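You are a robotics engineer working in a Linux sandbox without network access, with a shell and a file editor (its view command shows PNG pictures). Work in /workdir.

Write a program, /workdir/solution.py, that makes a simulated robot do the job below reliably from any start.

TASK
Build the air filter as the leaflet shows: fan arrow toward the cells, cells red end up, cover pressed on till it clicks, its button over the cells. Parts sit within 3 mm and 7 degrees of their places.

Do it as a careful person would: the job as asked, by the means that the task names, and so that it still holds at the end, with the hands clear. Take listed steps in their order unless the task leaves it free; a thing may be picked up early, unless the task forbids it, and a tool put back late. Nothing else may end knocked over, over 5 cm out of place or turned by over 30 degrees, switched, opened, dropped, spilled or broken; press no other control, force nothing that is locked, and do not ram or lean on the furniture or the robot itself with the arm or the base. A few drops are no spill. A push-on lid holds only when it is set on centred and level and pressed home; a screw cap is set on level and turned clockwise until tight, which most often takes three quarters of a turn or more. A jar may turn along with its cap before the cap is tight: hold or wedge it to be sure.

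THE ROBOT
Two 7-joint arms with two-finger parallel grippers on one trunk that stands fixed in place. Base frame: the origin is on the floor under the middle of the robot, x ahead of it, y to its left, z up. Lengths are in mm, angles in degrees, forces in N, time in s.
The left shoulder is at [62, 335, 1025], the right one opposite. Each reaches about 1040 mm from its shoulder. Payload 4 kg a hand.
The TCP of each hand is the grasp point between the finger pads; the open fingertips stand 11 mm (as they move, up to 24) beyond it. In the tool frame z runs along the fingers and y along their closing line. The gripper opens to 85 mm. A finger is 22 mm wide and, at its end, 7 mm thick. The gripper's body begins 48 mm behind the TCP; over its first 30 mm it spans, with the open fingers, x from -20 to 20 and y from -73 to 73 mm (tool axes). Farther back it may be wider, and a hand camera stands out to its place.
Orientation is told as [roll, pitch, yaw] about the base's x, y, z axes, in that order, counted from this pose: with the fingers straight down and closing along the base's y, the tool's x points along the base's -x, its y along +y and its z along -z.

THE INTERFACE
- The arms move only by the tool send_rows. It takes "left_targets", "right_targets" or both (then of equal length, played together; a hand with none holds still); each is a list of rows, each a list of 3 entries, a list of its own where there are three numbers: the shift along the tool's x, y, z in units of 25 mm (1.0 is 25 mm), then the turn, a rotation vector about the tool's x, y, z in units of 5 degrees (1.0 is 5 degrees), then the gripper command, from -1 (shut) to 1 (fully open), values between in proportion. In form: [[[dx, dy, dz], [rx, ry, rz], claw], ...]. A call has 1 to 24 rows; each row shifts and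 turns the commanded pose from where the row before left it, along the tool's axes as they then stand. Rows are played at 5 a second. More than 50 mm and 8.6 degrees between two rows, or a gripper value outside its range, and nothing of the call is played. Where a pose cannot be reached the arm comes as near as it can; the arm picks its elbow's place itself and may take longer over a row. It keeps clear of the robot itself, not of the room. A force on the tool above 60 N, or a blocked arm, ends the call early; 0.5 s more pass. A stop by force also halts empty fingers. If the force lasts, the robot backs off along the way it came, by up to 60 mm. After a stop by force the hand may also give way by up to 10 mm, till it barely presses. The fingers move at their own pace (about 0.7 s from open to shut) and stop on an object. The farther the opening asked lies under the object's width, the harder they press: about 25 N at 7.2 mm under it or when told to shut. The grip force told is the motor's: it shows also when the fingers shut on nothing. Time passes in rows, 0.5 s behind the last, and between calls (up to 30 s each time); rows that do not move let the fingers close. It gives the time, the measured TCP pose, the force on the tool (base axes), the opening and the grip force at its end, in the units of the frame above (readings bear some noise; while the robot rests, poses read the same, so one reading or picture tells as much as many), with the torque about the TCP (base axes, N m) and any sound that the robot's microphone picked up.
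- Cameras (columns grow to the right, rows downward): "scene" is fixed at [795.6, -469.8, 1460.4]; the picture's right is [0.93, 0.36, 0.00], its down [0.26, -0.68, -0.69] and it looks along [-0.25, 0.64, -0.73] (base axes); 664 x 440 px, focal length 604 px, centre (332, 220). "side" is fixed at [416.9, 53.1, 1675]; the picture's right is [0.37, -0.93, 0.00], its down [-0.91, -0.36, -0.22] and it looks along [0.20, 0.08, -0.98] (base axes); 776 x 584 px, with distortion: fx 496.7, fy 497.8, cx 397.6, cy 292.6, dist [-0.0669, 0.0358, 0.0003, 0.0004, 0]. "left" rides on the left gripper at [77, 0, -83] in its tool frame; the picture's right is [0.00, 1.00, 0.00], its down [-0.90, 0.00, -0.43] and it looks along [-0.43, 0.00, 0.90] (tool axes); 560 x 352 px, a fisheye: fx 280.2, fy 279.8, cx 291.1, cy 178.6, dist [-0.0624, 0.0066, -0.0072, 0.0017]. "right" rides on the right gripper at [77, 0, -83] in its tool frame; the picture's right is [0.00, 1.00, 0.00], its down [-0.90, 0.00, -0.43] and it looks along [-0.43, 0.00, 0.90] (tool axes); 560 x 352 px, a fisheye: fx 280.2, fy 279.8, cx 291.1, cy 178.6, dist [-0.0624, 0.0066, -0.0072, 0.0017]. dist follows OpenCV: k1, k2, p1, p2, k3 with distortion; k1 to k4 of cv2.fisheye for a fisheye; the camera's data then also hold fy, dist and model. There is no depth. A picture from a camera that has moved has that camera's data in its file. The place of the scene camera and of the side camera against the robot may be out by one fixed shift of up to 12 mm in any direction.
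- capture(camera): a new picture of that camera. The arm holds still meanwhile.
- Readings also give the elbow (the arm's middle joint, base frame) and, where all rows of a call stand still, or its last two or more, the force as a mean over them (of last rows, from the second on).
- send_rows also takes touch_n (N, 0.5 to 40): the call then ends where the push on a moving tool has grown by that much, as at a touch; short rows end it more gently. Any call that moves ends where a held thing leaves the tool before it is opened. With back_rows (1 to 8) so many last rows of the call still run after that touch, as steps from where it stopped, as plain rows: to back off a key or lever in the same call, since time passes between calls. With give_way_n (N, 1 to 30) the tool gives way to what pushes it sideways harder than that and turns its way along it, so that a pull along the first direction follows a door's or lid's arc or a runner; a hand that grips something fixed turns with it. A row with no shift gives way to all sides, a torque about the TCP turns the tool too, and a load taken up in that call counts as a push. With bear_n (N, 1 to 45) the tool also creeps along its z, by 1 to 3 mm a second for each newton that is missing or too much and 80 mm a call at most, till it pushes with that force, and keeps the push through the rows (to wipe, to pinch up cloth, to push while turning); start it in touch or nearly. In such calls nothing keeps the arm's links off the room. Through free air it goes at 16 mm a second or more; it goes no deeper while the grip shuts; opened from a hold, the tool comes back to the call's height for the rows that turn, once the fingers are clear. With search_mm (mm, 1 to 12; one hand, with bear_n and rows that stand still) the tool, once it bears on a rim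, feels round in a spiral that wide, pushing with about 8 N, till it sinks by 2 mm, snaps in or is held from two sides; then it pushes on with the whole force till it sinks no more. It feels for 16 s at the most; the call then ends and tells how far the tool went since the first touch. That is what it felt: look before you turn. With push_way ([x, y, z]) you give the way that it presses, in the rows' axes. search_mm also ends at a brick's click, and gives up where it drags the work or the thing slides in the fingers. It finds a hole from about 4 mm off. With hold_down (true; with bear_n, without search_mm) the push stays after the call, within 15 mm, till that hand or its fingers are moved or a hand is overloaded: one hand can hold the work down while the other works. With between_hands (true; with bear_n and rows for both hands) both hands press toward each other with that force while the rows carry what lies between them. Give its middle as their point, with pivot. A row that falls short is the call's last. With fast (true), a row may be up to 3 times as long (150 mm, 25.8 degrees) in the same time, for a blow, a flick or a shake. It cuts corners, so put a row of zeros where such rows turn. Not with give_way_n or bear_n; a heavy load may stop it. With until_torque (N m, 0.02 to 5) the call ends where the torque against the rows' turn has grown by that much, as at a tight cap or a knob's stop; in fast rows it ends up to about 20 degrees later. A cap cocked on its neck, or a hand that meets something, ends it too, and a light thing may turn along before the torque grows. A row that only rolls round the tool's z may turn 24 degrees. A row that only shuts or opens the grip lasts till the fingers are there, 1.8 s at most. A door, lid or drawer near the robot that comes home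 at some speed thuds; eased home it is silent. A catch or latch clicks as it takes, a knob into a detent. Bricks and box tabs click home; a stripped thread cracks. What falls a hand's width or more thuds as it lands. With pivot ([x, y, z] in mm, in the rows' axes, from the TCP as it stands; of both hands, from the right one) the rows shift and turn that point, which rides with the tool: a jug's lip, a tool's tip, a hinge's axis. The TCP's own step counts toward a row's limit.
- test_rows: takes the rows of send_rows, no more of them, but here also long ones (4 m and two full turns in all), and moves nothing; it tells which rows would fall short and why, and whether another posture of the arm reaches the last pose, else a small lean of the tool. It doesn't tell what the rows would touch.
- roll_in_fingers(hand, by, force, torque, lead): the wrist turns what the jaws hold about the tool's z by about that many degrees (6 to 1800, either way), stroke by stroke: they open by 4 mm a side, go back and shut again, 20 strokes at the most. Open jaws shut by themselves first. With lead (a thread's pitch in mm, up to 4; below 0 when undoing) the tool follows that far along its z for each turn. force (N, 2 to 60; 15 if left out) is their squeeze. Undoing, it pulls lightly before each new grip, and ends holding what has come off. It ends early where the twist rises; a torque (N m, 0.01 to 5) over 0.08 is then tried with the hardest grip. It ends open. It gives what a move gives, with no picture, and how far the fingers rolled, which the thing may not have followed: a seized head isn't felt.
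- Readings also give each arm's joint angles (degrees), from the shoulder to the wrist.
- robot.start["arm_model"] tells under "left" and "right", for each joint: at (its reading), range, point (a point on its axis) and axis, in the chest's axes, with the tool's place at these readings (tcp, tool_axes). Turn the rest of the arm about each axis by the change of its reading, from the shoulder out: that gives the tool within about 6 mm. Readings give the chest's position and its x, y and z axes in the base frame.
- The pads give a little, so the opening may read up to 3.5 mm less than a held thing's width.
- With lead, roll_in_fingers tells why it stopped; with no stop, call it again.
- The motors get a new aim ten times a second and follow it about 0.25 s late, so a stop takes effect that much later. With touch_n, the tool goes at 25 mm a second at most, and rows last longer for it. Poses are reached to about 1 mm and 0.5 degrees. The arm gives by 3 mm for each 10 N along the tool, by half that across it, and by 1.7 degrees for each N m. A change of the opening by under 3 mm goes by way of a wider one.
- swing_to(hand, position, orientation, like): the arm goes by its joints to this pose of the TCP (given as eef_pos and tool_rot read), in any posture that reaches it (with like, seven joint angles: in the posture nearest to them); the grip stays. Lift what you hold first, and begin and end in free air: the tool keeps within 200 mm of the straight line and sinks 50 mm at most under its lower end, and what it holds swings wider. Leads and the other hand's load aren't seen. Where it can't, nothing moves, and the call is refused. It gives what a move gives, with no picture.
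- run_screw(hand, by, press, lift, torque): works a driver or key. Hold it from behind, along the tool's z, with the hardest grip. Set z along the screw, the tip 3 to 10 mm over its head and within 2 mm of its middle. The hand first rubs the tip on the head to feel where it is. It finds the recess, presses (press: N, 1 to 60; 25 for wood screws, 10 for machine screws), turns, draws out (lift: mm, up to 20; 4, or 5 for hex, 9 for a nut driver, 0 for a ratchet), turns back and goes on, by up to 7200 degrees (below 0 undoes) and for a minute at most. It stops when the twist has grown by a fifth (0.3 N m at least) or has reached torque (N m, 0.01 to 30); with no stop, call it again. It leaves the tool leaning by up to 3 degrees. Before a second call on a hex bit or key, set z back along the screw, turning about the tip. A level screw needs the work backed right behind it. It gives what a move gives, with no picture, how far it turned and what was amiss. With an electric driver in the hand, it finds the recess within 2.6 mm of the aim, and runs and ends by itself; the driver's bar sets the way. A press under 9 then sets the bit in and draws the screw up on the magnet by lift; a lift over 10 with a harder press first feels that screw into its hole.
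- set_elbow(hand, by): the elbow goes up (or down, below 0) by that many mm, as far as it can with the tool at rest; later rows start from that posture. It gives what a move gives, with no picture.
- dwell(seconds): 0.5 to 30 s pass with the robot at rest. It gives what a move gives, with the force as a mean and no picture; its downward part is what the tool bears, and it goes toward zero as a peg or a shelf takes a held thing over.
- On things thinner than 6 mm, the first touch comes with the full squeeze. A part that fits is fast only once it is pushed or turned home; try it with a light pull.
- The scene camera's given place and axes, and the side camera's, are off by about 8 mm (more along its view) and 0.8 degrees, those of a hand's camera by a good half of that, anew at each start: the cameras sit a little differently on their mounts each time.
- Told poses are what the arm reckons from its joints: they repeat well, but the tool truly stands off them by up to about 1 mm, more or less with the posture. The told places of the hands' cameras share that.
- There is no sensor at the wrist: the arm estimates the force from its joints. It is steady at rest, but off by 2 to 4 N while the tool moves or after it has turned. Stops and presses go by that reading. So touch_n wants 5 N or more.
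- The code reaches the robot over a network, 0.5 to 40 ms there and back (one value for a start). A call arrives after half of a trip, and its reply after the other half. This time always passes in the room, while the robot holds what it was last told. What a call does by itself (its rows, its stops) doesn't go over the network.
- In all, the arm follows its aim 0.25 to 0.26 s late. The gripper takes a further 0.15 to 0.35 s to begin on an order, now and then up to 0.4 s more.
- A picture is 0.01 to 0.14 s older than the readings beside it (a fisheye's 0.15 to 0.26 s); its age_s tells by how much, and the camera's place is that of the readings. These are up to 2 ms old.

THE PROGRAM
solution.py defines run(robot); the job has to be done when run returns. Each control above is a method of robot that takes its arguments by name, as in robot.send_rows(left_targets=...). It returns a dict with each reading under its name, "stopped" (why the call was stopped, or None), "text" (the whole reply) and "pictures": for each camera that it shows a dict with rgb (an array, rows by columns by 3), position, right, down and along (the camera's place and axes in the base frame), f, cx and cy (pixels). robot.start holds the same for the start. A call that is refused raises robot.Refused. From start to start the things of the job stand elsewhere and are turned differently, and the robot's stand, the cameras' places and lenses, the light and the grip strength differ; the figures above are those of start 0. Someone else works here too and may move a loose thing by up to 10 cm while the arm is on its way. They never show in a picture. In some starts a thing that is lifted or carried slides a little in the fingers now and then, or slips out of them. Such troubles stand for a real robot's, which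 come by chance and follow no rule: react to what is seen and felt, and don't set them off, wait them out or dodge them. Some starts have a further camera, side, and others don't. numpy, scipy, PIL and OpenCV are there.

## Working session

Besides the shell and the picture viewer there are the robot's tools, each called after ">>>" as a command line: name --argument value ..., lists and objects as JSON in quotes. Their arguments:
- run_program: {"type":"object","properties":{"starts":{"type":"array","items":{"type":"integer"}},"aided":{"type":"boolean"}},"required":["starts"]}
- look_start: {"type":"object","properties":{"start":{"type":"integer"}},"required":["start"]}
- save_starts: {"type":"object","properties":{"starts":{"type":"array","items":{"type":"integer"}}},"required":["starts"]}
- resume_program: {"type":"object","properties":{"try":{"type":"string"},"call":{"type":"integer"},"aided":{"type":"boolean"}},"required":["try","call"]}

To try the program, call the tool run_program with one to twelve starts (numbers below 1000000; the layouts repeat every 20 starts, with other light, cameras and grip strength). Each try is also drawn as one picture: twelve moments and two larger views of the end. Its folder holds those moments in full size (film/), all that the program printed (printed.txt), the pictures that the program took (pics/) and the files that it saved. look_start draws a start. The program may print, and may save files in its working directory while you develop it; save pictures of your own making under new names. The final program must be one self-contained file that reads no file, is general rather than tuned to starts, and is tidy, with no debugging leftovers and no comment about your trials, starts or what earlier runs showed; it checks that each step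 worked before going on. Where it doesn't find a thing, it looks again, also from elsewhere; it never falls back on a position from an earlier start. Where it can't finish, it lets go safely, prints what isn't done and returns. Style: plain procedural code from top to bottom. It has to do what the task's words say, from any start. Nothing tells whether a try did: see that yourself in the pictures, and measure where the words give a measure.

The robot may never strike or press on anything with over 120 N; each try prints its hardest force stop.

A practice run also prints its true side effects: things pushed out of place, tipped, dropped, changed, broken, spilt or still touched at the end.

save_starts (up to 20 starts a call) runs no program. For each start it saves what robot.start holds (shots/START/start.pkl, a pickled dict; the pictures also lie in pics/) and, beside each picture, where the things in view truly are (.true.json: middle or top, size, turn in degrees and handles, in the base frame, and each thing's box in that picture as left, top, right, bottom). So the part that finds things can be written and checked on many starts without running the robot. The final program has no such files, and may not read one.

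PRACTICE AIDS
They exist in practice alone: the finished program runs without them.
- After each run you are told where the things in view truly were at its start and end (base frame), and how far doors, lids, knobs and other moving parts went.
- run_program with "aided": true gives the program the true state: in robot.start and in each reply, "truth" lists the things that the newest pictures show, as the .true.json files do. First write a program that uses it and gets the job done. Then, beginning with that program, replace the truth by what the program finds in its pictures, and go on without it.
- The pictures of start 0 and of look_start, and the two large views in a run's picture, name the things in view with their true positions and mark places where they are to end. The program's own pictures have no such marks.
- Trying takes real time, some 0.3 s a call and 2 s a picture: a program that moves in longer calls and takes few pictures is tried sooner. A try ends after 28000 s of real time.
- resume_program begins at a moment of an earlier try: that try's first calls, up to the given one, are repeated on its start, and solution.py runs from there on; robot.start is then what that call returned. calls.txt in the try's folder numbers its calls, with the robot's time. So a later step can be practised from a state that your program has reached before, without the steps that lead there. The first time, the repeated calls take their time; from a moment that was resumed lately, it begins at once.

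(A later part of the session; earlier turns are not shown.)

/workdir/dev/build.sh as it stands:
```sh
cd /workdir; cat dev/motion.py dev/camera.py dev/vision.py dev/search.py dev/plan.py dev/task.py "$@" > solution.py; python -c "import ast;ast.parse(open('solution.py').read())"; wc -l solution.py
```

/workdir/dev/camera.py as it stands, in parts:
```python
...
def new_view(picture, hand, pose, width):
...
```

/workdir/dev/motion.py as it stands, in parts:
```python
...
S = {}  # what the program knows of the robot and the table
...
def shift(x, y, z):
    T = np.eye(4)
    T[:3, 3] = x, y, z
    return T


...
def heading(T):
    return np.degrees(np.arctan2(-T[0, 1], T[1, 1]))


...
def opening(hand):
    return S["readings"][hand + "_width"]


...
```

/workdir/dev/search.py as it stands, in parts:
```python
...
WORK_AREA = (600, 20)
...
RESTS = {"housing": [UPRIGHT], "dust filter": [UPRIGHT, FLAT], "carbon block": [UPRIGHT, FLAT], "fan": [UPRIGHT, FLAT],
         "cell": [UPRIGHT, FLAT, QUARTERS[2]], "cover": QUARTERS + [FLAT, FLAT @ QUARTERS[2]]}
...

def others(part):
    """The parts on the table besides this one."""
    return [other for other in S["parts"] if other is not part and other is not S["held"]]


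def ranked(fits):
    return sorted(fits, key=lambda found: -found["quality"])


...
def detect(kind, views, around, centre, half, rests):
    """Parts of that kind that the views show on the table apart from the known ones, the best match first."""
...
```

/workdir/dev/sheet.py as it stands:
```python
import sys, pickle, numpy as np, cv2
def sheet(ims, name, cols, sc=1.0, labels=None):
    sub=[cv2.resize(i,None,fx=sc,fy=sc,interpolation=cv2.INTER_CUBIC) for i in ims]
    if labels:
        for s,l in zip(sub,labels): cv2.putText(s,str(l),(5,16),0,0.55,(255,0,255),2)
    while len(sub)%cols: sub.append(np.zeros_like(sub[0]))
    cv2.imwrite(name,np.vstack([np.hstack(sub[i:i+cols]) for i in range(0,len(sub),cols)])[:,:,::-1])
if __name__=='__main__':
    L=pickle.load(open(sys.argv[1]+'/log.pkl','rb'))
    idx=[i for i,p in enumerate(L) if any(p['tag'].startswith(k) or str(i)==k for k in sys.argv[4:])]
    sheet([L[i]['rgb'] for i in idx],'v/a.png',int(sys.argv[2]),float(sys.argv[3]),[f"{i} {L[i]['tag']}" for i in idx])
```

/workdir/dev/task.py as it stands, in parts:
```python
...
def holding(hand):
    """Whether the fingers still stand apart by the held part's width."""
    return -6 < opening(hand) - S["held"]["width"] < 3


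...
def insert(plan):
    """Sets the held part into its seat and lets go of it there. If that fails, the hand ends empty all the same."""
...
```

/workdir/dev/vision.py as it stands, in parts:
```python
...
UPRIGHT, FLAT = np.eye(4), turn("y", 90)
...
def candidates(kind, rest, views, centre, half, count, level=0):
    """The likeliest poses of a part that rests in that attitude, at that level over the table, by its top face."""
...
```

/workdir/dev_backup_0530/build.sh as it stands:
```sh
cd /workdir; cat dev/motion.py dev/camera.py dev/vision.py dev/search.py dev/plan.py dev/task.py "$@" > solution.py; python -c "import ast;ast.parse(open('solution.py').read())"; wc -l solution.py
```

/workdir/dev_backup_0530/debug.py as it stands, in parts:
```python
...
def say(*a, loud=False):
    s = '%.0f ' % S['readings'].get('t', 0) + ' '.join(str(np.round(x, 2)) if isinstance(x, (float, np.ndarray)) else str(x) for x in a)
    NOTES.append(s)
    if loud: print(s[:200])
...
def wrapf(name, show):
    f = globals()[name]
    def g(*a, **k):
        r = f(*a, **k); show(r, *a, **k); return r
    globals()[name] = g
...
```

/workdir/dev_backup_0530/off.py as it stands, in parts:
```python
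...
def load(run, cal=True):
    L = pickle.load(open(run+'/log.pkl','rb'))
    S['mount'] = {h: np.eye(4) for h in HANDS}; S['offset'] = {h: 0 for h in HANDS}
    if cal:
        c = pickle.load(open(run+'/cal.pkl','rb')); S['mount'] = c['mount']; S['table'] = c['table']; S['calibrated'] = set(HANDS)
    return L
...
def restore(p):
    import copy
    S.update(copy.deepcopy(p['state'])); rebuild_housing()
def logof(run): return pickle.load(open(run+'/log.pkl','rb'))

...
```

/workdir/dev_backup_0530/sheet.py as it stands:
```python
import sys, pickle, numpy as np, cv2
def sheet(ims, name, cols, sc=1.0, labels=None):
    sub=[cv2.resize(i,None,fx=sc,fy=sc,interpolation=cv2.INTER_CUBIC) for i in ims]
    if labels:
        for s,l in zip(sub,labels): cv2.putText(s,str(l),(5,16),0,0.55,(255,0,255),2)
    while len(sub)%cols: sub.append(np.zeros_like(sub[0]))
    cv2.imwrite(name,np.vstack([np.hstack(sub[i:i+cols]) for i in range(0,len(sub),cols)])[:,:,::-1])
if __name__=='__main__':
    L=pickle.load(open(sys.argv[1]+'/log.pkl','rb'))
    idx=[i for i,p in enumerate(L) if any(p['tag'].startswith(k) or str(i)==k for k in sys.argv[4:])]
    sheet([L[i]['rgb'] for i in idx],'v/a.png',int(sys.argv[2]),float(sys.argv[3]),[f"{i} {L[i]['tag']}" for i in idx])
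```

View /workdir/runs/018_start107/film.png

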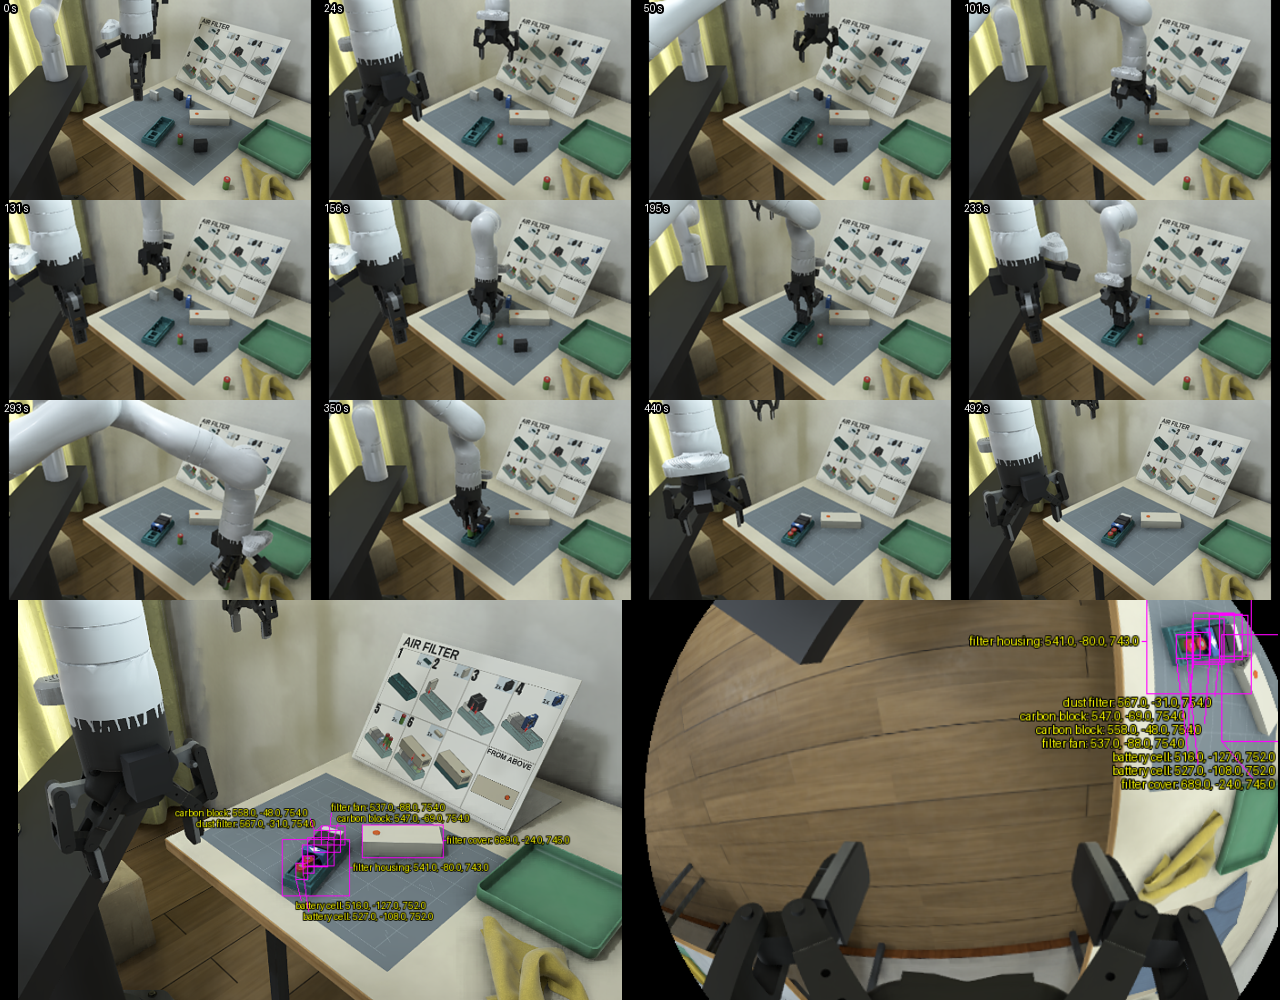

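```bash
cd /workdir && ls runs/018_start107 runs/018_start107/pics | head -120; tail -75 runs/018_start107/calls.txt | cut -c1-220; cat dev/debug.py; cat dev/off.py; cat dev/t31.py dev/t43.py
```

```text
runs/018_start107:
calls.txt
film
film.png
pics
printed.txt
solution.py

runs/018_start107/pics:
000_left.json
000_left.png
000_right.json
000_right.png
000_scene.json
000_scene.png
000_side.json
000_side.png
005_left.json
005_left.png
008_left.json
008_left.png
010_left.json
010_left.png
013_left.json
013_left.png
015_left.json
015_left.png
021_right.json
021_right.png
024_right.json
024_right.png
026_right.json
026_right.png
029_right.json
029_right.png
031_right.json
031_right.png
034_right.json
034_right.png
036_right.json
036_right.png
039_right.json
039_right.png
041_right.json
041_right.png
044_right.json
044_right.png
048_left.json
048_left.png
051_left.json
051_left.png
053_left.json
053_left.png
056_left.json
056_left.png
058_left.json
058_left.png
061_left.json
061_left.png
067_left.json
067_left.png
070_left.json
070_left.png
074_left.json
074_left.png
083_left.json
083_left.png
088_right.json
088_right.png
094_right.json
094_right.png
098_right.json
098_right.png
101_right.json
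101_right.png
111_right.json
111_right.png
115_left.json
115_left.png
122_left.json
122_left.png
125_left.json
125_left.png
129_left.json
129_left.png
136_left.json
136_left.png
139_left.json
139_left.png
144_left.json
144_left.png
148_left.json
148_left.png
151_left.json
151_left.png
157_left.json
157_left.png
160_right.json
160_right.png
172_right.json
172_right.png
175_right.json
175_right.png
179_right.json
179_right.png
189_right.json
189_right.png
192_right.json
192_right.png
197_right.json
197_right.png
200_right.json
200_right.png
204_right.json
204_right.png
210_right.json
210_right.png
212_right.json
212_right.png
218_right.json
164 336.6 s send_rows
165 337.9 s send_rows
166 338.8 s send_rows
167 338.8 s capture
168 341.1 s send_rows
169 344.9 s send_rows
170 344.9 s capture
171 347.5 s send_rows
172 350.2 s send_rows
173 350.3 s capture
174 351.3 s send_rows
175 352.2 s send_rows
176 356.0 s send_rows
177 357.1 s send_rows
178 359.4 s send_rows
179 359.4 s capture
180 363.9 s send_rows
181 363.9 s capture
182 367.6 s send_rows
183 370.7 s send_rows
184 372.6 s send_rows
185 373.6 s send_rows
186 373.6 s capture
187 375.9 s send_rows
188 378.0 s send_rows
189 378.0 s capture
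190 380.3 s send_rows
191 380.3 s capture
192 385.1 s send_rows
193 385.1 s capture
194 390.4 s send_rows
195 393.4 s send_rows
196 393.4 s capture
197 399.1 s send_rows
198 400.4 s send_rows
199 400.4 s capture
200 405.0 s send_rows
201 405.0 s capture
202 406.9 s send_rows
203 410.0 s send_rows
204 410.0 s capture
205 414.7 s send_rows
206 414.8 s capture
207 420.1 s send_rows
208 423.0 s send_rows
209 423.0 s capture
210 429.2 s send_rows
211 430.5 s send_rows
212 430.5 s capture
213 435.2 s send_rows
214 435.2 s capture
215 440.4 s send_rows
216 446.3 s send_rows
217 447.9 s send_rows
218 447.9 s capture
219 451.0 s send_rows
220 451.0 s capture
221 454.8 s send_rows
222 454.8 s capture
223 458.5 s send_rows
224 458.5 s capture
225 462.1 s send_rows
226 462.1 s capture
227 465.8 s send_rows
228 469.1 s send_rows
229 469.1 s capture
230 472.3 s send_rows
231 472.3 s capture
232 476.0 s send_rows
233 476.0 s capture
234 479.8 s send_rows
235 479.8 s capture
236 483.3 s send_rows
237 483.3 s capture
238 491.9 s send_rows


# ================= DEV ONLY
import pickle, time, copy
LOG, NOTES = [], []
NAMES = {'filter housing':'housing','dust filter':'dust filter','carbon block':'carbon block','filter fan':'fan','battery cell':'cell','filter cover':'cover'}
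def say(*a, loud=False):
    s = '%.0f ' % S['readings'].get('t', 0) + ' '.join(str(np.round(x, 2)) if isinstance(x, (float, np.ndarray)) else str(x) for x in a)
    NOTES.append(s)
    if loud: print(s[:200])
def look(hand):
    r = S['robot'].capture(camera=hand); import inspect
    p = dict(r['pictures'][hand]); fr = inspect.stack()
    p.update(tag='<'.join([f.function for f in fr[1:6] if f.function != 'g'][:3]).replace('look_past_load<look_past_load', 'load'), hand=hand, truth=r.get('truth', []), tool=tool(hand), opening=opening(hand), t=S['readings'].get('t'),
             state=copy.deepcopy({k: S.get(k) for k in ('mount', 'offset', 'table', 'parts', 'placed', 'held', 'housing', 'bench', 'shoulder')}))
    LOG.append(p); say('PIC', len(LOG) - 1, p['tag'])
    return new_view(p, hand, tool(hand), opening(hand))
def terr(part):
    c = [t for p in LOG[-1:] for t in p['truth'] if NAMES.get(t['name']) == part['kind']]
    if not c or 'pose' not in part: return ''
    t = min(c, key=lambda t: norm(np.array(t['centre']) - part['pose'][:3, 3]))
    return 'err %s tilt %s' % (np.round(part['pose'][:3, 3] - t['centre'], 1), t['tilt'])
def wrapf(name, show):
    f = globals()[name]
    def g(*a, **k):
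        r = f(*a, **k); show(r, *a, **k); return r
    globals()[name] = g
wrapf('confirm', lambda r, part, views: say('confirm', part['kind'], r, float(part.get('quality', 0)), part.get('seen'), terr(part), loud=not r))
wrapf('relocate', lambda r, part, hand: say('RELOCATE', part['kind'], r, float(part.get('quality', 0)), part['pose'][:3, 3], part['pose'][2, :3].round(1), 'ASLANT' * bool(part.get('aslant')), terr(part), loud=True))
wrapf('search_everywhere', lambda r, part: say('SEARCH', part['kind'], r, loud=True))
wrapf('plan_move', lambda r, part, slot, around, relay=True: relay and say('plan', part['kind'], r and (r['hand'], 'goal' in r and ('tip', r['tip']), round(r['cost']), round(slant(part['pose'] @ r['grip']))), loud=not r or 'goal' in r))
wrapf('pick', lambda r, part, plan: say('pick', part['kind'], r, opening(plan['hand']), S['readings'][plan['hand'] + '_gripper_force'], loud=not r))
wrapf('lower', lambda r, hand, pose: say('lower', S['held']['kind'], float(height_above(hand, pose)), S['readings'][hand + '_force'], S['clicked']))
wrapf('approach', lambda r, plan: r or say('APPROACH failed', loud=bool(S['held'])))
wrapf('push_home', lambda r, hand, goal: r or say('PUSH failed', S['held'] and float(height_above(hand, goal)), loud=True))
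wrapf('press', lambda r, hand, n, rows, **k: say('press', n, S['clicked'], [l for l in S['readings']['text'].splitlines() if not l.startswith(('left_', 'right_', 'chest', 't:'))], 'z %.1f' % tool(hand)[2, 3]))
wrapf('settle', lambda r, hand, T, pts: say('settle', float(norm((apply(T, pts) - apply(tool(hand), pts))[:, :2], axis=1).max())))
wrapf('still_held', lambda r, hand: r or say('LOST', (inv(S['housing']['pose']) @ tool(hand))[:2, 3].round(), loud=True))
wrapf('insert', lambda r, plan: say('insert', r, S['clicked']))
wrapf('put_aside', lambda r, plan: say('PUT ASIDE', loud=True))
wrapf('fit', lambda r, *a: S.update(lastfit=r))
wrapf('sits_in', lambda r, part, slot, hand: say('sits', part['kind'], r, float(S['lastfit']['quality']), S['lastfit']['seen'], (inv(S['housing']['pose']) @ S['lastfit']['pose'])[:3, 3] - slot, terr(S['lastfit']), loud=not r))
wrapf('take_stock', lambda r: say('stock', r, float(S['table']), S['offset'], [(p['kind'][:3], round(float(p['quality']), 2)) for p in S['parts']], loud=len(S['parts']) < 8))
_play = play
def play(hand, poses, **o):
    r = _play(hand, poses, **o); R = S['readings']
    if not r and 'bear_n' not in o:
        odd = 'touch_n' not in o and 'left the tool' not in (R['stopped'] or '')
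        say('stop', (R['stopped'] or R['text'][-150:])[:110], tool(hand)[:3, 3], loud=odd)
    return r
_lpl = look_past_load
def look_past_load(hand):
    h = S['held'] and S['held']['in hand'].copy(); v = _lpl(hand)
    if S['held']: say('inhand', S['held']['in hand'][:3, 3], float(S['held']['quality']), terr(S['held']))
    if S['held'] and abs(h - S['held']['in hand'])[2, 3] > 1:
        d = S['held']['in hand']; say('SLID', S['held']['kind'], d[:3, 3] - h[:3, 3], float(rotation_vector(d @ inv(h))[1]), terr(S['held']))
    return v
_run = run
def run(robot):
    try: _run(robot)
    finally:
        pickle.dump(LOG, open('log.pkl', 'wb')); open('notes.txt', 'w').write('\n'.join(NOTES))
import pickle, sys, time, glob, os
sys.path.insert(0, '/workdir/dev')
for f in ('motion', 'camera', 'vision', 'search', 'plan', 'task'):
    if os.path.exists(f'/workdir/dev/{f}.py'): exec(compile(open(f'/workdir/dev/{f}.py').read(), f, 'exec'))
from sheet import sheet
np.set_printoptions(suppress=True, linewidth=200)
NAMES = {'filter housing':'housing','dust filter':'dust filter','carbon block':'carbon block','filter fan':'fan','battery cell':'cell','filter cover':'cover'}
RUNS = ['runs/004_start0'] + [f'runs/005_start{k}' for k in (1,3,6,12,13,16)]
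NEW = sorted(glob.glob('runs/007_*'))
def load(run, cal=True):
    L = pickle.load(open(run+'/log.pkl','rb'))
    S['mount'] = {h: np.eye(4) for h in HANDS}; S['offset'] = {h: 0 for h in HANDS}
    if cal:
        c = pickle.load(open(run+'/cal.pkl','rb')); S['mount'] = c['mount']; S['table'] = c['table']; S['calibrated'] = set(HANDS)
    return L
def V(p): return new_view(p, p['hand'], p['tool'], p['opening'])
def truth(p): return [dict(kind=NAMES[t['name']], pose=shift(*t['centre'])@turn('z', t['yaw']), tilt=t['tilt']) for t in p['truth'] if t['name'] in NAMES]
def overlay(view, parts, k=3, crop=None, rgb=None):
    im=cv2.resize(np.uint8(255*(view['image']/255.).clip(0,1)**0.8),None,fx=k,fy=k,interpolation=cv2.INTER_CUBIC)
    for part in parts:
        others=[o for o in parts if o is not part]
        g,s=edge_profiles(view,part,others,[np.eye(4)],3)
        if not len(g): continue
        off,w=nearest_edges(g,1.5); pts,ways=visible_edges(view,part,others); px=project(view,pts); al=project(view,pts+ways)-px; al/=norm(al,axis=1)[:,None]+1e-6; ac=al[:,::-1]*np.float32([1,-1])
        for u,a,o,ww in zip(px,ac,off,w):
            P=lambda q:tuple(np.int32((q+0.5)*k*16).tolist())
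            cv2.circle(im,P(u),20,(255,255,0) if ww>0.3 else (255,0,255),-1,cv2.LINE_AA,4)
            if ww>0.3: cv2.line(im,P(u),P(u+a*o*4),(255,0,0),1,cv2.LINE_AA,4)
    if crop is not None:
        c=np.int32((project(view,crop[0])+.5)*k); im=np.pad(im,((crop[2],)*2,(crop[1],)*2,(0,0)))[c[1]:c[1]+2*crop[2],c[0]:c[0]+2*crop[1]]
    return im
def restore(p):
    import copy
    S.update(copy.deepcopy(p['state'])); rebuild_housing()
def logof(run): return pickle.load(open(run+'/log.pkl','rb'))

def V2(p):
    v=V(p); v['tool']=raised(p['tool'],S['offset'][p['hand']]); mask_gripper(v); return v
def load3(run):
    L=load(run); S.update(pickle.load(open(run+'/cal3.pkl','rb'))); return L
def nearest(T,kind,p):
    c=[q for q in T if q['kind']==kind]
    return min(c,key=lambda q:norm(q['pose'][:3,3]-p)) if c else None
exec(open('dev/off.py').read())
L=logof(sys.argv[1]); t0,t1=float(sys.argv[2]),float(sys.argv[3]); ims=[];lab=[]
for i,p in enumerate(L):
    if t0<=p['t']<=t1 and (len(sys.argv)<5 or not any(k in p['tag'] for k in sys.argv[4:])):
        ims.append(p['rgb']); lab.append('%d %.0f %s'%(i,p['t'],p['tag'][:18]))
print(len(ims)); sheet(ims[:16],'v/a.png',4,0.8,lab)
exec(open('dev/off.py').read())
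import json, multiprocessing
LAY=[]
for n in range(20):
    T={}
    for f in glob.glob(f'shots/{n}/pics/*.true.json'):
        j=json.load(open(f)); j=j if isinstance(j,list) else j.get('things',j)
        for t in j: T[(t['name'],tuple(t.get('centre',[0])))]=t
    LAY.append((truth(dict(truth=list(T.values()))),[t for t in T.values() if 'leaf' in t['name']]))
rebuild_housing.__globals__['S'].update(placed=[],held=None,table=730)
gap=lambda p,rest:clearance(apply(p['pose'],corners(p['kind'],5)),rest)
def leafroom(leaf,P):
    if not leaf: return 999
    P=apply(inv(shift(*leaf[0]['centre'])@turn('z',leaf[0]['yaw'])),P)
    d=(-97+(P[:,2]+133)*0.55-P[:,1])*0.875; ok=(abs(P[:,0])<215)&(P[:,2]<140)
    return d[ok].min() if ok.any() else 999
print('min gaps',sorted(round(min(gap(p,[q for q in L if q is not p]) for p in L)) for L,_ in LAY))
print('leaf gaps',sorted(round(min(leafroom(lf,apply(p['pose'],corners(p['kind']))) for p in L)) for L,lf in LAY))
def one(n):
    rng=np.random.default_rng(n); base,leaf=LAY[n%20]; parts=[]; S['placed']=[]; rebuild_housing()
    if n<20: parts=[dict(p) for p in base]
    else:
      for kind in ['housing','cover','dust filter','carbon block','carbon block','fan','cell','cell']:
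        while True:
            c=[p for p in LAY[rng.integers(20)][0] if p['kind']==kind]
            if not c: continue
            p=dict(kind=kind,pose=shift(*c[rng.integers(len(c))]['pose'][:3,3]+np.r_[rng.normal(0,20,2),0])@turn('z',rng.uniform(-180,180)))
            if gap(p,parts)>22 and leafroom(leaf,apply(p['pose'],corners(kind)))>30: parts.append(p); break
    S['shoulder']={'left':np.array([60,335,1025.]),'right':np.array([60,-335,1025.])}
    S['parts']=parts; S['housing']=[p for p in S['parts'] if p['kind']=='housing'][0]
    S['bench']=cv2.convexHull(np.float32([p['pose'][:2,3] for p in S['parts']]))
    out=[]; lr=999; relays=0
    for kind,slot in STEPS:
        for k in range(4):
            c=[(plan_move(p,slot,others(p)),p) for p in S['parts'] if p['kind']==kind]
            c=[x for x in c if x[0]]
            if not c:
                for p in S['parts']:
                    if p['kind']==kind: out.append('%s NONE at %s yaw %.0f ways %d housing %s yaw %.0f'%(kind,p['pose'][:2,3].round(),heading(p['pose']),len(grasps(p,others(p))),S['housing']['pose'][:2,3].round(),heading(S['housing']['pose']))); S['parts']=others(p); break
                break
            pl,p=min(c,key=lambda x:x[0]['cost']+1000*('goal' in x[0]))
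            B=(pl['goal'] if 'goal' in pl else S['housing']['pose']@pl['seat'])@pl['grip']
            lr=min([lr]+[leafroom(leaf,apply(T,gripper_points(50))) for T in (p['pose']@pl['grip'],B)])
            if 'goal' in pl: p['pose']=pl['goal']; relays+=1
            else: S['parts']=others(p); break
        S['placed'].append((kind,slot)); rebuild_housing()
    return n,out,lr,relays
cv2.setNumThreads(1)
with multiprocessing.Pool(2) as pool:
    R=[]
    for n,out,lr,relays in pool.imap(one,range(int(sys.argv[1]),int(sys.argv[2]))):
        R.append((lr,relays))
        if out or lr<5: print(n,out,'leaf %.0f'%lr,flush=True)
    R=np.array(R); print(len(R),'leaf min of real',np.sort(R[:20,0]).round()[:6],'relays mean',R[:,1].mean())
```

```bash
cd /workdir && ls runs/018_start107/pics | grep png | tail -26 && python - <<'EOF'
import sys,glob,cv2
sys.path.insert(0,'dev')
from sheet import sheet
from PIL import Image
import numpy as np
fs=sorted(glob.glob('runs/018_start107/pics/*.png'))[-21:-5]
sheet([np.array(Image.open(f).convert('RGB')) for f in fs],'v/a.png',4,0.8,[f.split('/')[-1] for f in fs])
EOF
```

```text
200_right.png
204_right.png
210_right.png
212_right.png
218_right.png
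221_right.png
223_right.png
225_right.png
229_right.png
232_right.png
234_right.png
237_right.png
240_right.png
243_right.png
246_right.png
248_right.png
253_left.png
255_left.png
257_left.png
259_left.png
261_left.png
265_right.png
267_right.png
269_right.png
271_right.png
273_right.png
```

View /workdir/v/a.png

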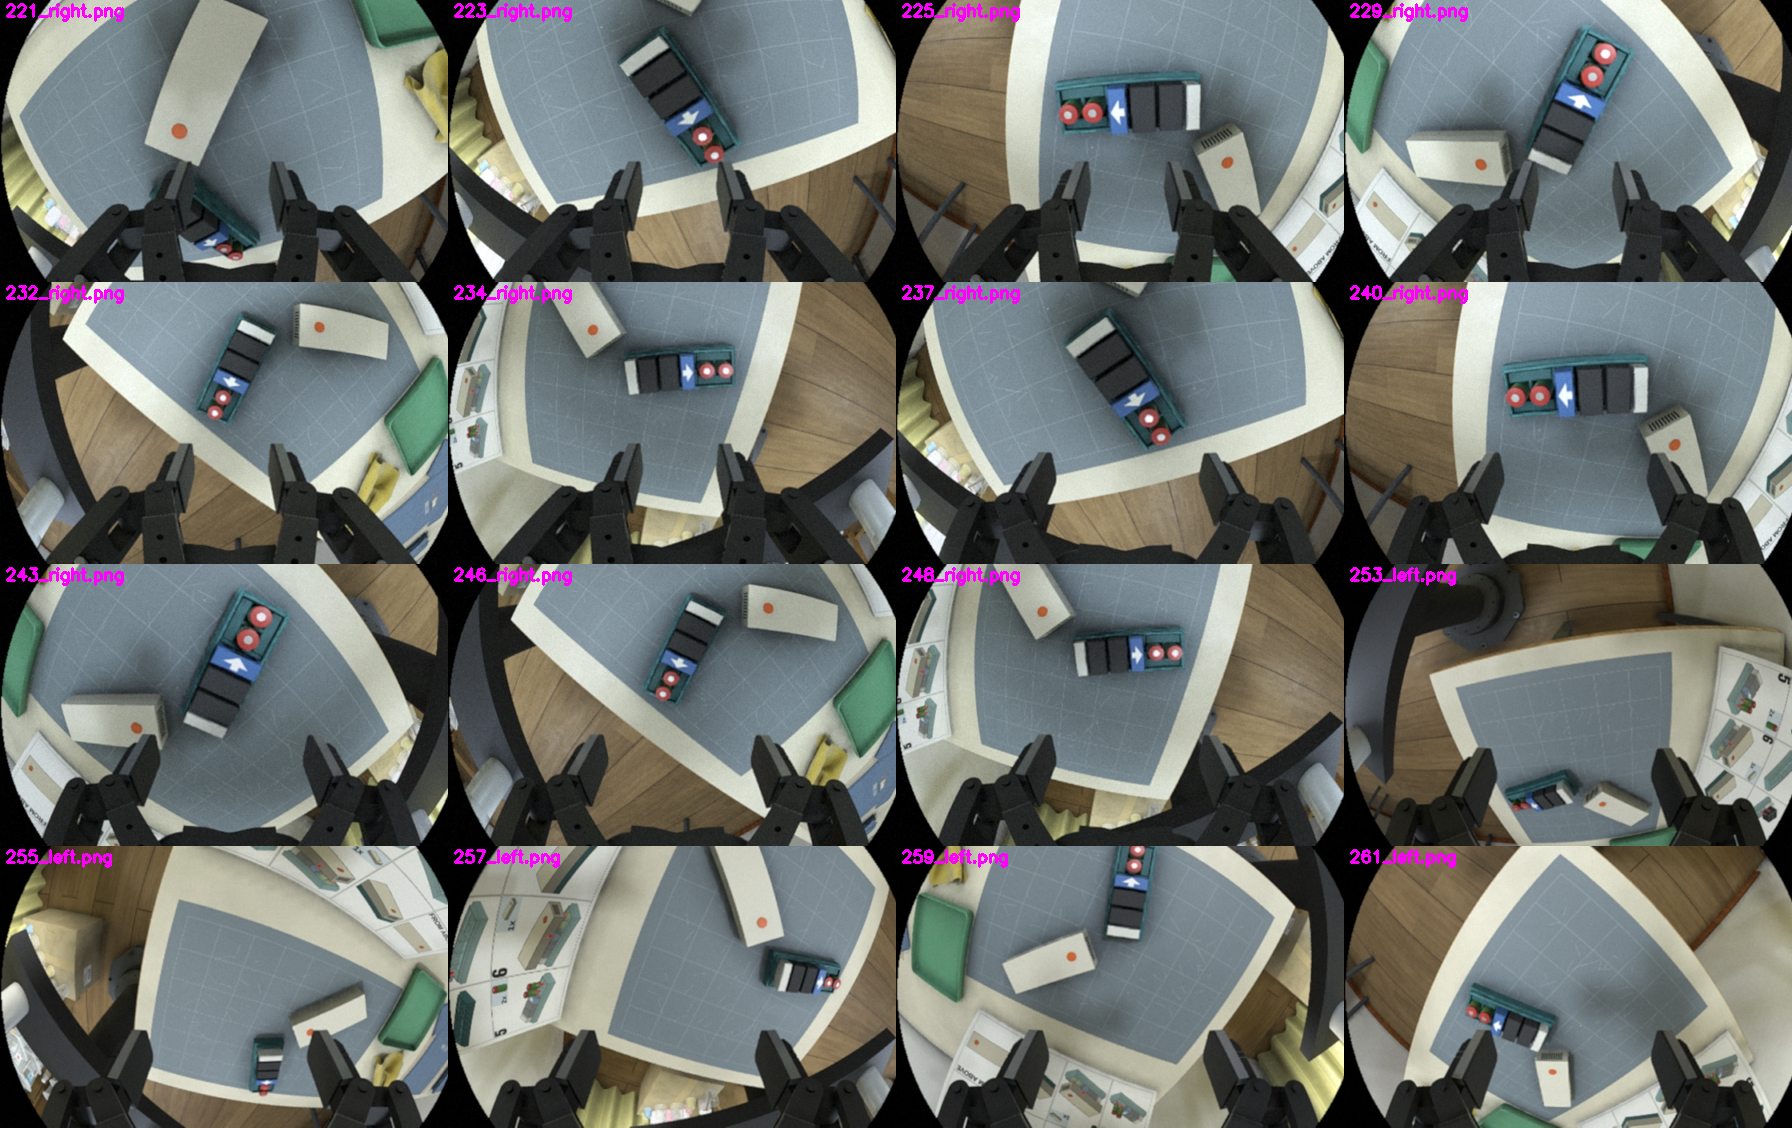

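```bash
cd /workdir && python - <<'EOF'
import sys,glob,cv2,json
sys.path.insert(0,'dev')
from sheet import sheet
from PIL import Image
import numpy as np
fs=sorted(glob.glob('runs/018_start107/pics/*.png'))[-27:-19]
sheet([np.array(Image.open(f).convert('RGB')) for f in fs],'v/a.png',4,0.85,[f.split('/')[-1] for f in fs])
print(json.load(open(fs[-3][:-3]+'json')))
EOF
head -5 runs/018_start107/calls.txt; cat runs/018_start107/printed.txt
```

```text
{'position': [786.8, -10.5, 853.6], 'right': [-0.0421, -0.9991, -0.0019], 'down': [-0.9401, 0.039, 0.3386], 'along': [-0.3382, 0.0161, -0.941], 'f': 280.2, 'cx': 291.1, 'cy': 178.6, 'fy': 279.8, 'dist': [-0.0624, 0.0066, -0.0072, 0.0017], 'model': 'fisheye', 'age_s': 0.186}
1 3.0 s send_rows
2 8.4 s send_rows
3 12.9 s send_rows
4 12.9 s capture
5 16.3 s send_rows
Not fitted: cover
```

View /workdir/v/a.png

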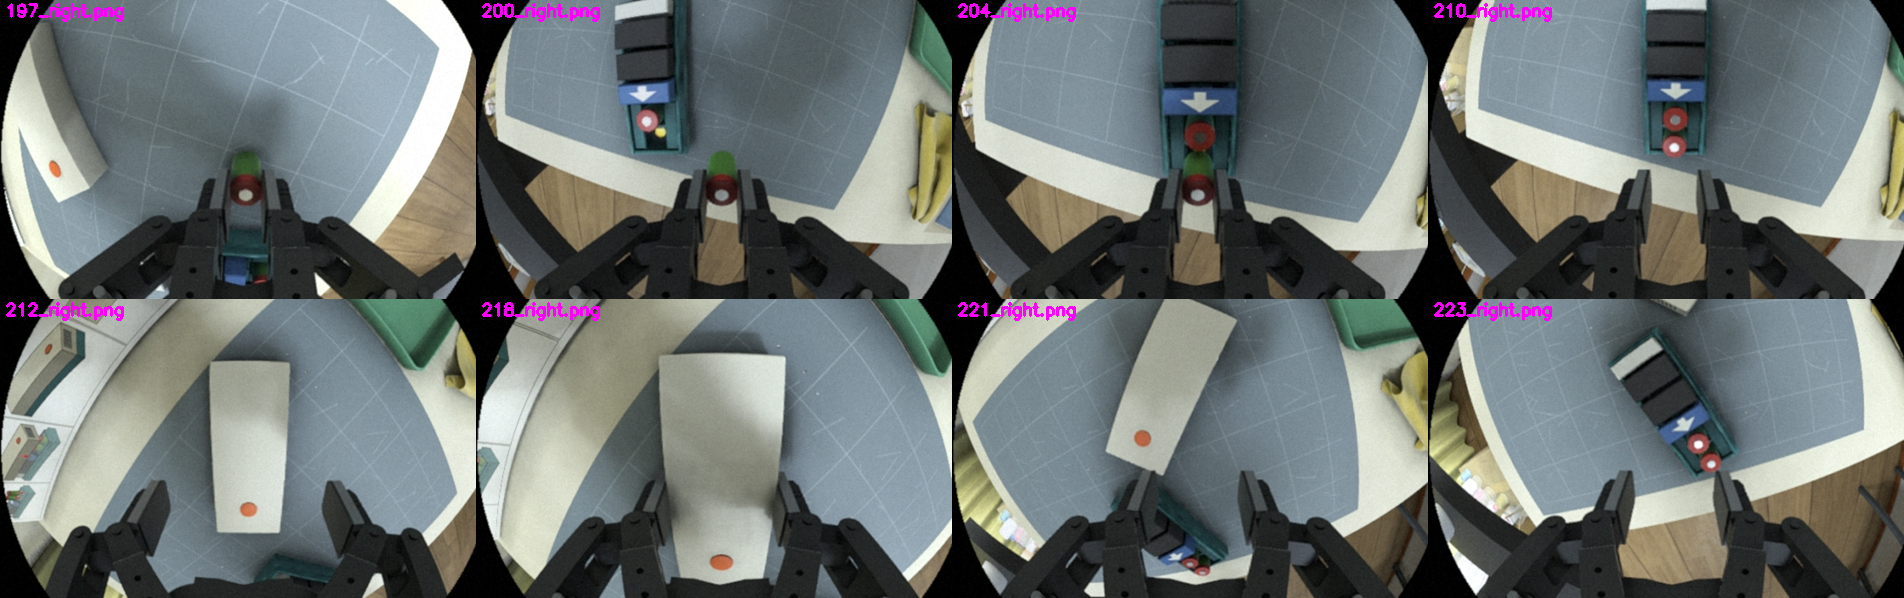

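```bash
cd /workdir && cp solution.py /workdir/dev/final_018.py && sh dev/build.sh dev/debug.py
```

```text
1352 solution.py
```

>>> run_program --starts '[107]' --aided true

```text
start 107: the program ran to its end; ended at 430 s after 217 calls; force stops 0; side effects: none; picture: runs/019_start107/film.png
truly, at the start (base frame, mm): filter housing middle [541.0, -80.0, 743.0], turned -118.0 degrees; dust filter middle [520.0, 144.0, 750.0], turned -130.0 degrees; carbon block middle [619.0, 152.0, 750.0], turned -147.0 degrees; carbon block middle [674.0, -165.0, 750.0], turned 95.0 degrees; filter fan middle [656.0, 96.0, 750.0], turned -15.0 degrees; battery cell middle [612.0, -132.0, 748.0], turned 104.0 degrees; battery cell middle [725.0, -314.0, 748.0], turned 66.0 degrees; filter cover middle [722.0, -8.0, 745.0], turned 177.0 degrees; air filter leaflet middle [824.0, 227.0, 863.0], turned -50.0 degrees; yellow cloth middle [811.0, -352.0, 747.0], its own corners [[762.0, -351.0, 731.0], [836.0, -407.0, 731.0], [891.0, -364.0, 731.0], [784.0, -229.0, 731.0]], 27% lying open
truly, at the end (base frame, mm): filter housing middle [541.0, -80.0, 743.0], turned -118.0 degrees; dust filter middle [567.0, -31.0, 754.0], turned -118.0 degrees; carbon block middle [547.0, -70.0, 754.0], turned -118.0 degrees; carbon block middle [558.0, -48.0, 754.0], turned 62.0 degrees; filter fan middle [537.0, -88.0, 754.0], turned -118.0 degrees; battery cell middle [516.0, -127.0, 752.0], turned -169.0 degrees; battery cell middle [527.0, -107.0, 752.0], turned 177.0 degrees; filter cover middle [541.0, -80.0, 764.0], turned -118.0 degrees
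144 LOST [-71. -85.]
161 RELOCATE dust filter True 0.78 [514.33 104.86 751.16] [0. 0. 1.]  err [0.3 0.9 1.2] tilt 0
The air filter is built.
```

```bash
cd /workdir && cat > solution.py <<'EOF'
def run(robot):
    s = robot.start
    print(s.get("stopped"), s.get("text"))
    print({k: s[k] for k in ("t", "right_width", "right_gripper_force", "right_eef_pos")})
    r = robot.dwell(seconds=0.5)
    print({k: r[k] for k in ("t", "right_width", "right_gripper_force", "right_eef_pos")})
    r = robot.dwell(seconds=1.0)
    print({k: r[k] for k in ("t", "right_width", "right_gripper_force", "right_eef_pos")})
EOF
grep -h "left the tool" runs/01[5-9]*/notes.txt | head -8; grep -h -A1 "left the tool" runs/01[1-9]*/notes.txt | grep -v "left the tool" | grep -v '^--' | awk '{print $2}' | sort | uniq -c
```

```text
152 stop stopped in row 10 (right hand): the held thing left the tool; the commanded pose is now the measured one [509.1   -3.   842.48]
198 stop stopped in row 15 (left hand): the held thing left the tool; the commanded pose is now the measured one [4.843e+02 6.000e-01 8.545e+02]
311 stop stopped in row 8 (left hand): the held thing left the tool; the commanded pose is now the measured one [ 644.2 -175.9  843.9]
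297 stop stopped in row 12 (left hand): the held thing left the tool; the commanded pose is now the measured one [657.3  51.6 843.7]
148 stop stopped in row 9 (left hand): the held thing left the tool; the commanded pose is now the measured one [489.8 110.3 839.5]
142 stop stopped in row 8 (left hand): the held thing left the tool; the commanded pose is now the measured one [500.2  21.2 842.2]
     18 LOST
      2 PIC
      1 pick
```

>>> resume_program --try "018_start107" --call 188 --aided true

```text
start 107: the program ran to its end; ended at 380 s after 2 calls; force stops 0; side effects: none; picture: runs/020_start107/film.png
truly, at the start (base frame, mm): filter housing middle [541.0, -80.0, 743.0], turned -118.0 degrees; dust filter middle [520.0, 144.0, 750.0], turned -130.0 degrees; carbon block middle [619.0, 152.0, 750.0], turned -147.0 degrees; carbon block middle [674.0, -165.0, 750.0], turned 95.0 degrees; filter fan middle [656.0, 96.0, 750.0], turned -15.0 degrees; battery cell middle [612.0, -132.0, 748.0], turned 104.0 degrees; battery cell middle [725.0, -314.0, 748.0], turned 66.0 degrees; filter cover middle [722.0, -8.0, 745.0], turned 177.0 degrees; air filter leaflet middle [824.0, 227.0, 863.0], turned -50.0 degrees; yellow cloth middle [811.0, -352.0, 747.0], its own corners [[762.0, -351.0, 731.0], [836.0, -407.0, 731.0], [891.0, -364.0, 731.0], [784.0, -229.0, 731.0]], 27% lying open
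truly, at the end (base frame, mm): filter housing middle [541.0, -80.0, 743.0], turned -118.0 degrees; dust filter middle [567.0, -31.0, 754.0], turned -118.0 degrees; carbon block middle [547.0, -69.0, 754.0], turned 62.0 degrees; carbon block middle [558.0, -48.0, 754.0], turned 61.0 degrees; filter fan middle [537.0, -88.0, 754.0], turned -118.0 degrees; battery cell middle [516.0, -127.0, 752.0], turned -170.0 degrees; battery cell middle [527.0, -108.0, 752.0], turned 179.0 degrees; filter cover middle [689.0, -24.0, 745.0], turned 177.0 degrees; green tray middle [923.0, -159.0, 742.0], turned -45.0 degrees; air filter leaflet middle [824.0, 227.0, 863.0], turned -50.0 degrees; yellow cloth middle [811.0, -352.0, 747.0], its own corners [[762.0, -351.0, 731.0], [836.0, -407.0, 731.0], [891.0, -364.0, 731.0], [784.0, -229.0, 731.0]], 27% lying open
stopped in row 8 (right hand): the held thing left the tool; the commanded pose is now the measured one t: 378.0
left_eef_pos: [392.3, 403.0, 1008.6]
left_tool_rot: [0.0, 0.0, 115.6]
left_force: [1.9, 0.6, -0.2]
left_torque: [0.17, 0.6, 0.23]
left_width: 47.6
left_gripper_force: 0.1
left_joint angles: [-20.4, 7.4, -8.8, 106.0, 1.3, 66.7, 75.5]
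left_elbow: [108.0, 354.0, 1442.0]
right_eef_pos: [657.3, -66.3, 839.3]
right_tool_rot: [0.2, 0.2, -158.3]
right_force: [0.6, -1.1, 0.6]
right_torque: [0.18, 0.17, 0.09]
right_width: 48.4
right_gripper_force: 0.1
right_joint angles: [21.9, 57.6, -5.0, 51.5, 4.7, 70.8, -4.4]
right_elbow: [390.9, -202.9, 1251.0]
right joints allow a turn about the tool's z of: [190.0, -200.0]
chest position: [-0.0, 0.1, 1024.7]
chest axes: [[1.0, -0.0001, -0.0001], [0.0001, 1.0, 0.0], [0.0001, 0.0, 1.0]]
stopped in row 8 (right hand): the held thing left the tool; the commanded pose is now the measured one
{'t': 378.0, 'right_width': 48.4, 'right_gripper_force': 0.1, 'right_eef_pos': [657.3, -66.3, 839.3]}
{'t': 379.0, 'right_width': 45.6, 'right_gripper_force': 0.1, 'right_eef_pos': [657.3, -64.9, 839.5]}
{'t': 380.5, 'right_width': 45.6, 'right_gripper_force': 0.0, 'right_eef_pos': [657.4, -64.9, 839.6]}
```

```bash
cd /workdir && cp dev/final_018.py solution.py; grep -h " pick " runs/01[1-9]*/notes.txt | awk '$(NF-2)=="True"{print $NF}' | sort -n | awk '{a[NR]=$1} END{print NR, a[1],a[2],a[3],a[int(NR/2)],a[NR]}'; grep -B2 -A4 "left the tool" runs/01[1-9]*/notes.txt | grep -B3 -A3 -E "left the tool" | cut -c1-170 | awk '/left the tool/{l=$0; getline; if ($0 !~ /LOST/) {print l; print; getline; print; getline; print; print "--"}}'
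cat > dev/t45.py <<'EOF'
exec(open('dev/off.py').read())
import json
from PIL import Image
L=logof('runs/019_start107')
p=[q for q in L if q['state']['held'] and q['state']['held']['kind']=='cover'][0]
restore(p); cover=S['held']; S['held']=None
def pic(n,hand):
    f=f'runs/018_start107/pics/{n}_{hand}'
    j=json.load(open(f+'.json')); j['rgb']=np.array(Image.open(f+'.png').convert('RGB'))
    T=np.eye(4); T[:3,:3]=np.array([j[k] for k in ('right','down','along')]).T; T[:3,3]=j['position']
    q=[x for x in L if x['hand']==hand][0]; C=np.eye(4); C[:3,:3]=np.array([q[k] for k in ('right','down','along')]).T; C[:3,3]=q['position']
    return new_view(j,hand,T@inv(C)@q['tool'],85)
near=[pic(n,'right') for n in (237,240,243)]; far=[pic(n,'left') for n in (253,255,257,259,261)]+[pic(n,'right') for n in (265,267,269,271,273)]
H=S['housing']; print(H['pose'][:3,3], len(S['placed']))
for name,around in (('no cover',[]),('phantom',[dict(kind='cover',pose=shift(560,-70,S['table']+20))])):
    for nm,views,c,half in (('near',near,H['pose'][:3,3],150),('one',near[:1],H['pose'][:3,3],110),('far',far,WORK_AREA,400)):
        f=detect('housing',views,around,c,half,RESTS['housing'])
        print(name,nm,[(round(x['quality'],2),x['pose'][:2,3].round(),round(heading(x['pose']))) for x in f])
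        if not around: print('   cands',[(x['pose'][:2,3].round(),round(heading(x['pose']))) for x in candidates('housing',UPRIGHT,views,c,half,4)])
EOF
python dev/t45.py
```

```text
518 0.1 16.1 16.4 28.6 44.5
runs/012_start8/notes.txt:254 stop stopped in row 10 (left hand): the held thing left the tool; the commanded pose is now the measured one [607.1 127.6 841.6]
runs/012_start8/notes.txt-254 PIC 37 load<approach
runs/012_start8/notes.txt-254 inhand [ 3.32  0.12 29.16] 0.08 err [ 9.6 -3.5 62.4] tilt 0
runs/012_start8/notes.txt-254 confirm housing True 0.59 404 err [ 0.9 -1.2  0. ] tilt 0
--
runs/015_start55/notes.txt:297 stop stopped in row 12 (left hand): the held thing left the tool; the commanded pose is now the measured one [657.3  51.6 843.7]
runs/015_start55/notes.txt-297 PIC 40 load<approach
runs/015_start55/notes.txt-297 inhand [-2.92 -0.22 28.74] 0.03 err [23.8 12.1 65. ] tilt 0
runs/015_start55/notes.txt-297 confirm housing True 0.64 233 err [0.4 3.2 0.2] tilt 0
--
runs/015_start59/notes.txt:148 stop stopped in row 9 (left hand): the held thing left the tool; the commanded pose is now the measured one [489.8 110.3 839.5]
runs/015_start59/notes.txt-148 pick dust filter True 34.1 0.1
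runs/015_start59/notes.txt-153 LOST [-57. -80.]
runs/015_start59/notes.txt-153 APPROACH failed
--
[540.47239292 -80.15029865 744.15667667] 6
no cover near [(np.float64(0.51), array([540., -81.]), -117)]
   cands [(array([542., -82.]), 64), (array([532., -96.]), 60), (array([ 512., -140.]), 64), (array([ 524., -116.]), 64)]
no cover one [(np.float64(0.49), array([540., -80.]), -117)]
   cands [(array([542., -80.]), 64), (array([534., -98.]), 64), (array([ 520., -126.]), 64)]
no cover far [(np.float64(0.51), array([541., -80.]), -117)]
   cands [(array([540., -82.]), 64), (array([532., -96.]), 64), (array([526., -72.]), 56), (array([ 524., -110.]), 64)]
phantom near []
phantom one []
phantom far []
```

```bash
cd /workdir && python - <<'EOF'
def sub(f, old, new, n=1):
    path=f'dev/{f}.py'
    s=open(path).read()
    assert s.count(old)==n,(path,old,s.count(old))
    open(path,'w').write(s.replace(old,new))
sub('task','''    """Whether the fingers still stand apart by the held part's width."""
    return -6 < opening(hand) - S["held"]["width"] < 3
''','''    """Whether the fingers still press on something of the held part's width."""
    return -6 < opening(hand) - S["held"]["width"] < 3 and S["readings"][hand + "_gripper_force"] > 3
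''')
sub('search','''def ranked(fits):''','''def known(part):
    """The parts besides this one that haven't gone astray."""
    return [other for other in others(part) if not other.get("astray")]


def ranked(fits):''')
s=open('dev/search.py').read()
head,tail=s.split('def ranked(fits):')
print(tail.count('others(part)'))
open('dev/search.py','w').write(head+'def ranked(fits):'+tail.replace('others(part)','known(part)'))
s=open('dev/debug.py').read()
s=s.replace("_play = play\n","wrapf('holding', lambda r, hand: say('holding', r, S['held']['kind'], float(opening(hand) - S['held']['width']), S['readings'][hand + '_gripper_force']))\n_play = play\n")
open('dev/debug.py','w').write(s)
EOF
grep -n "known(part)" dev/search.py; sh dev/build.sh dev/debug.py
```

```text
7
19:def known(part):
80:    found = best_fit(part, views, known(part))
82:        rivals = detect(kind, views, known(part), part["pose"][:3, 3], 110, RESTS[kind])
163:        found = detect(kind, views, known(part), centre, height + 20, RESTS[kind])
167:        rivals = [] if part is S["housing"] else detect_aslant(kind, views, known(part), centre)
176:    found = detect(part["kind"], views, known(part), WORK_AREA, 400, RESTS[part["kind"]])
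188:    steady = fit(dict(part, pose=view["tool"] @ part["in hand"]), [view], known(part), (0, 1.4, 0, 0, 0, 0), axes)
189:    slid = fit(steady, [view], known(part), (0.7, 0.5, 9, 0, 0, 0), axes)
1358 solution.py
```

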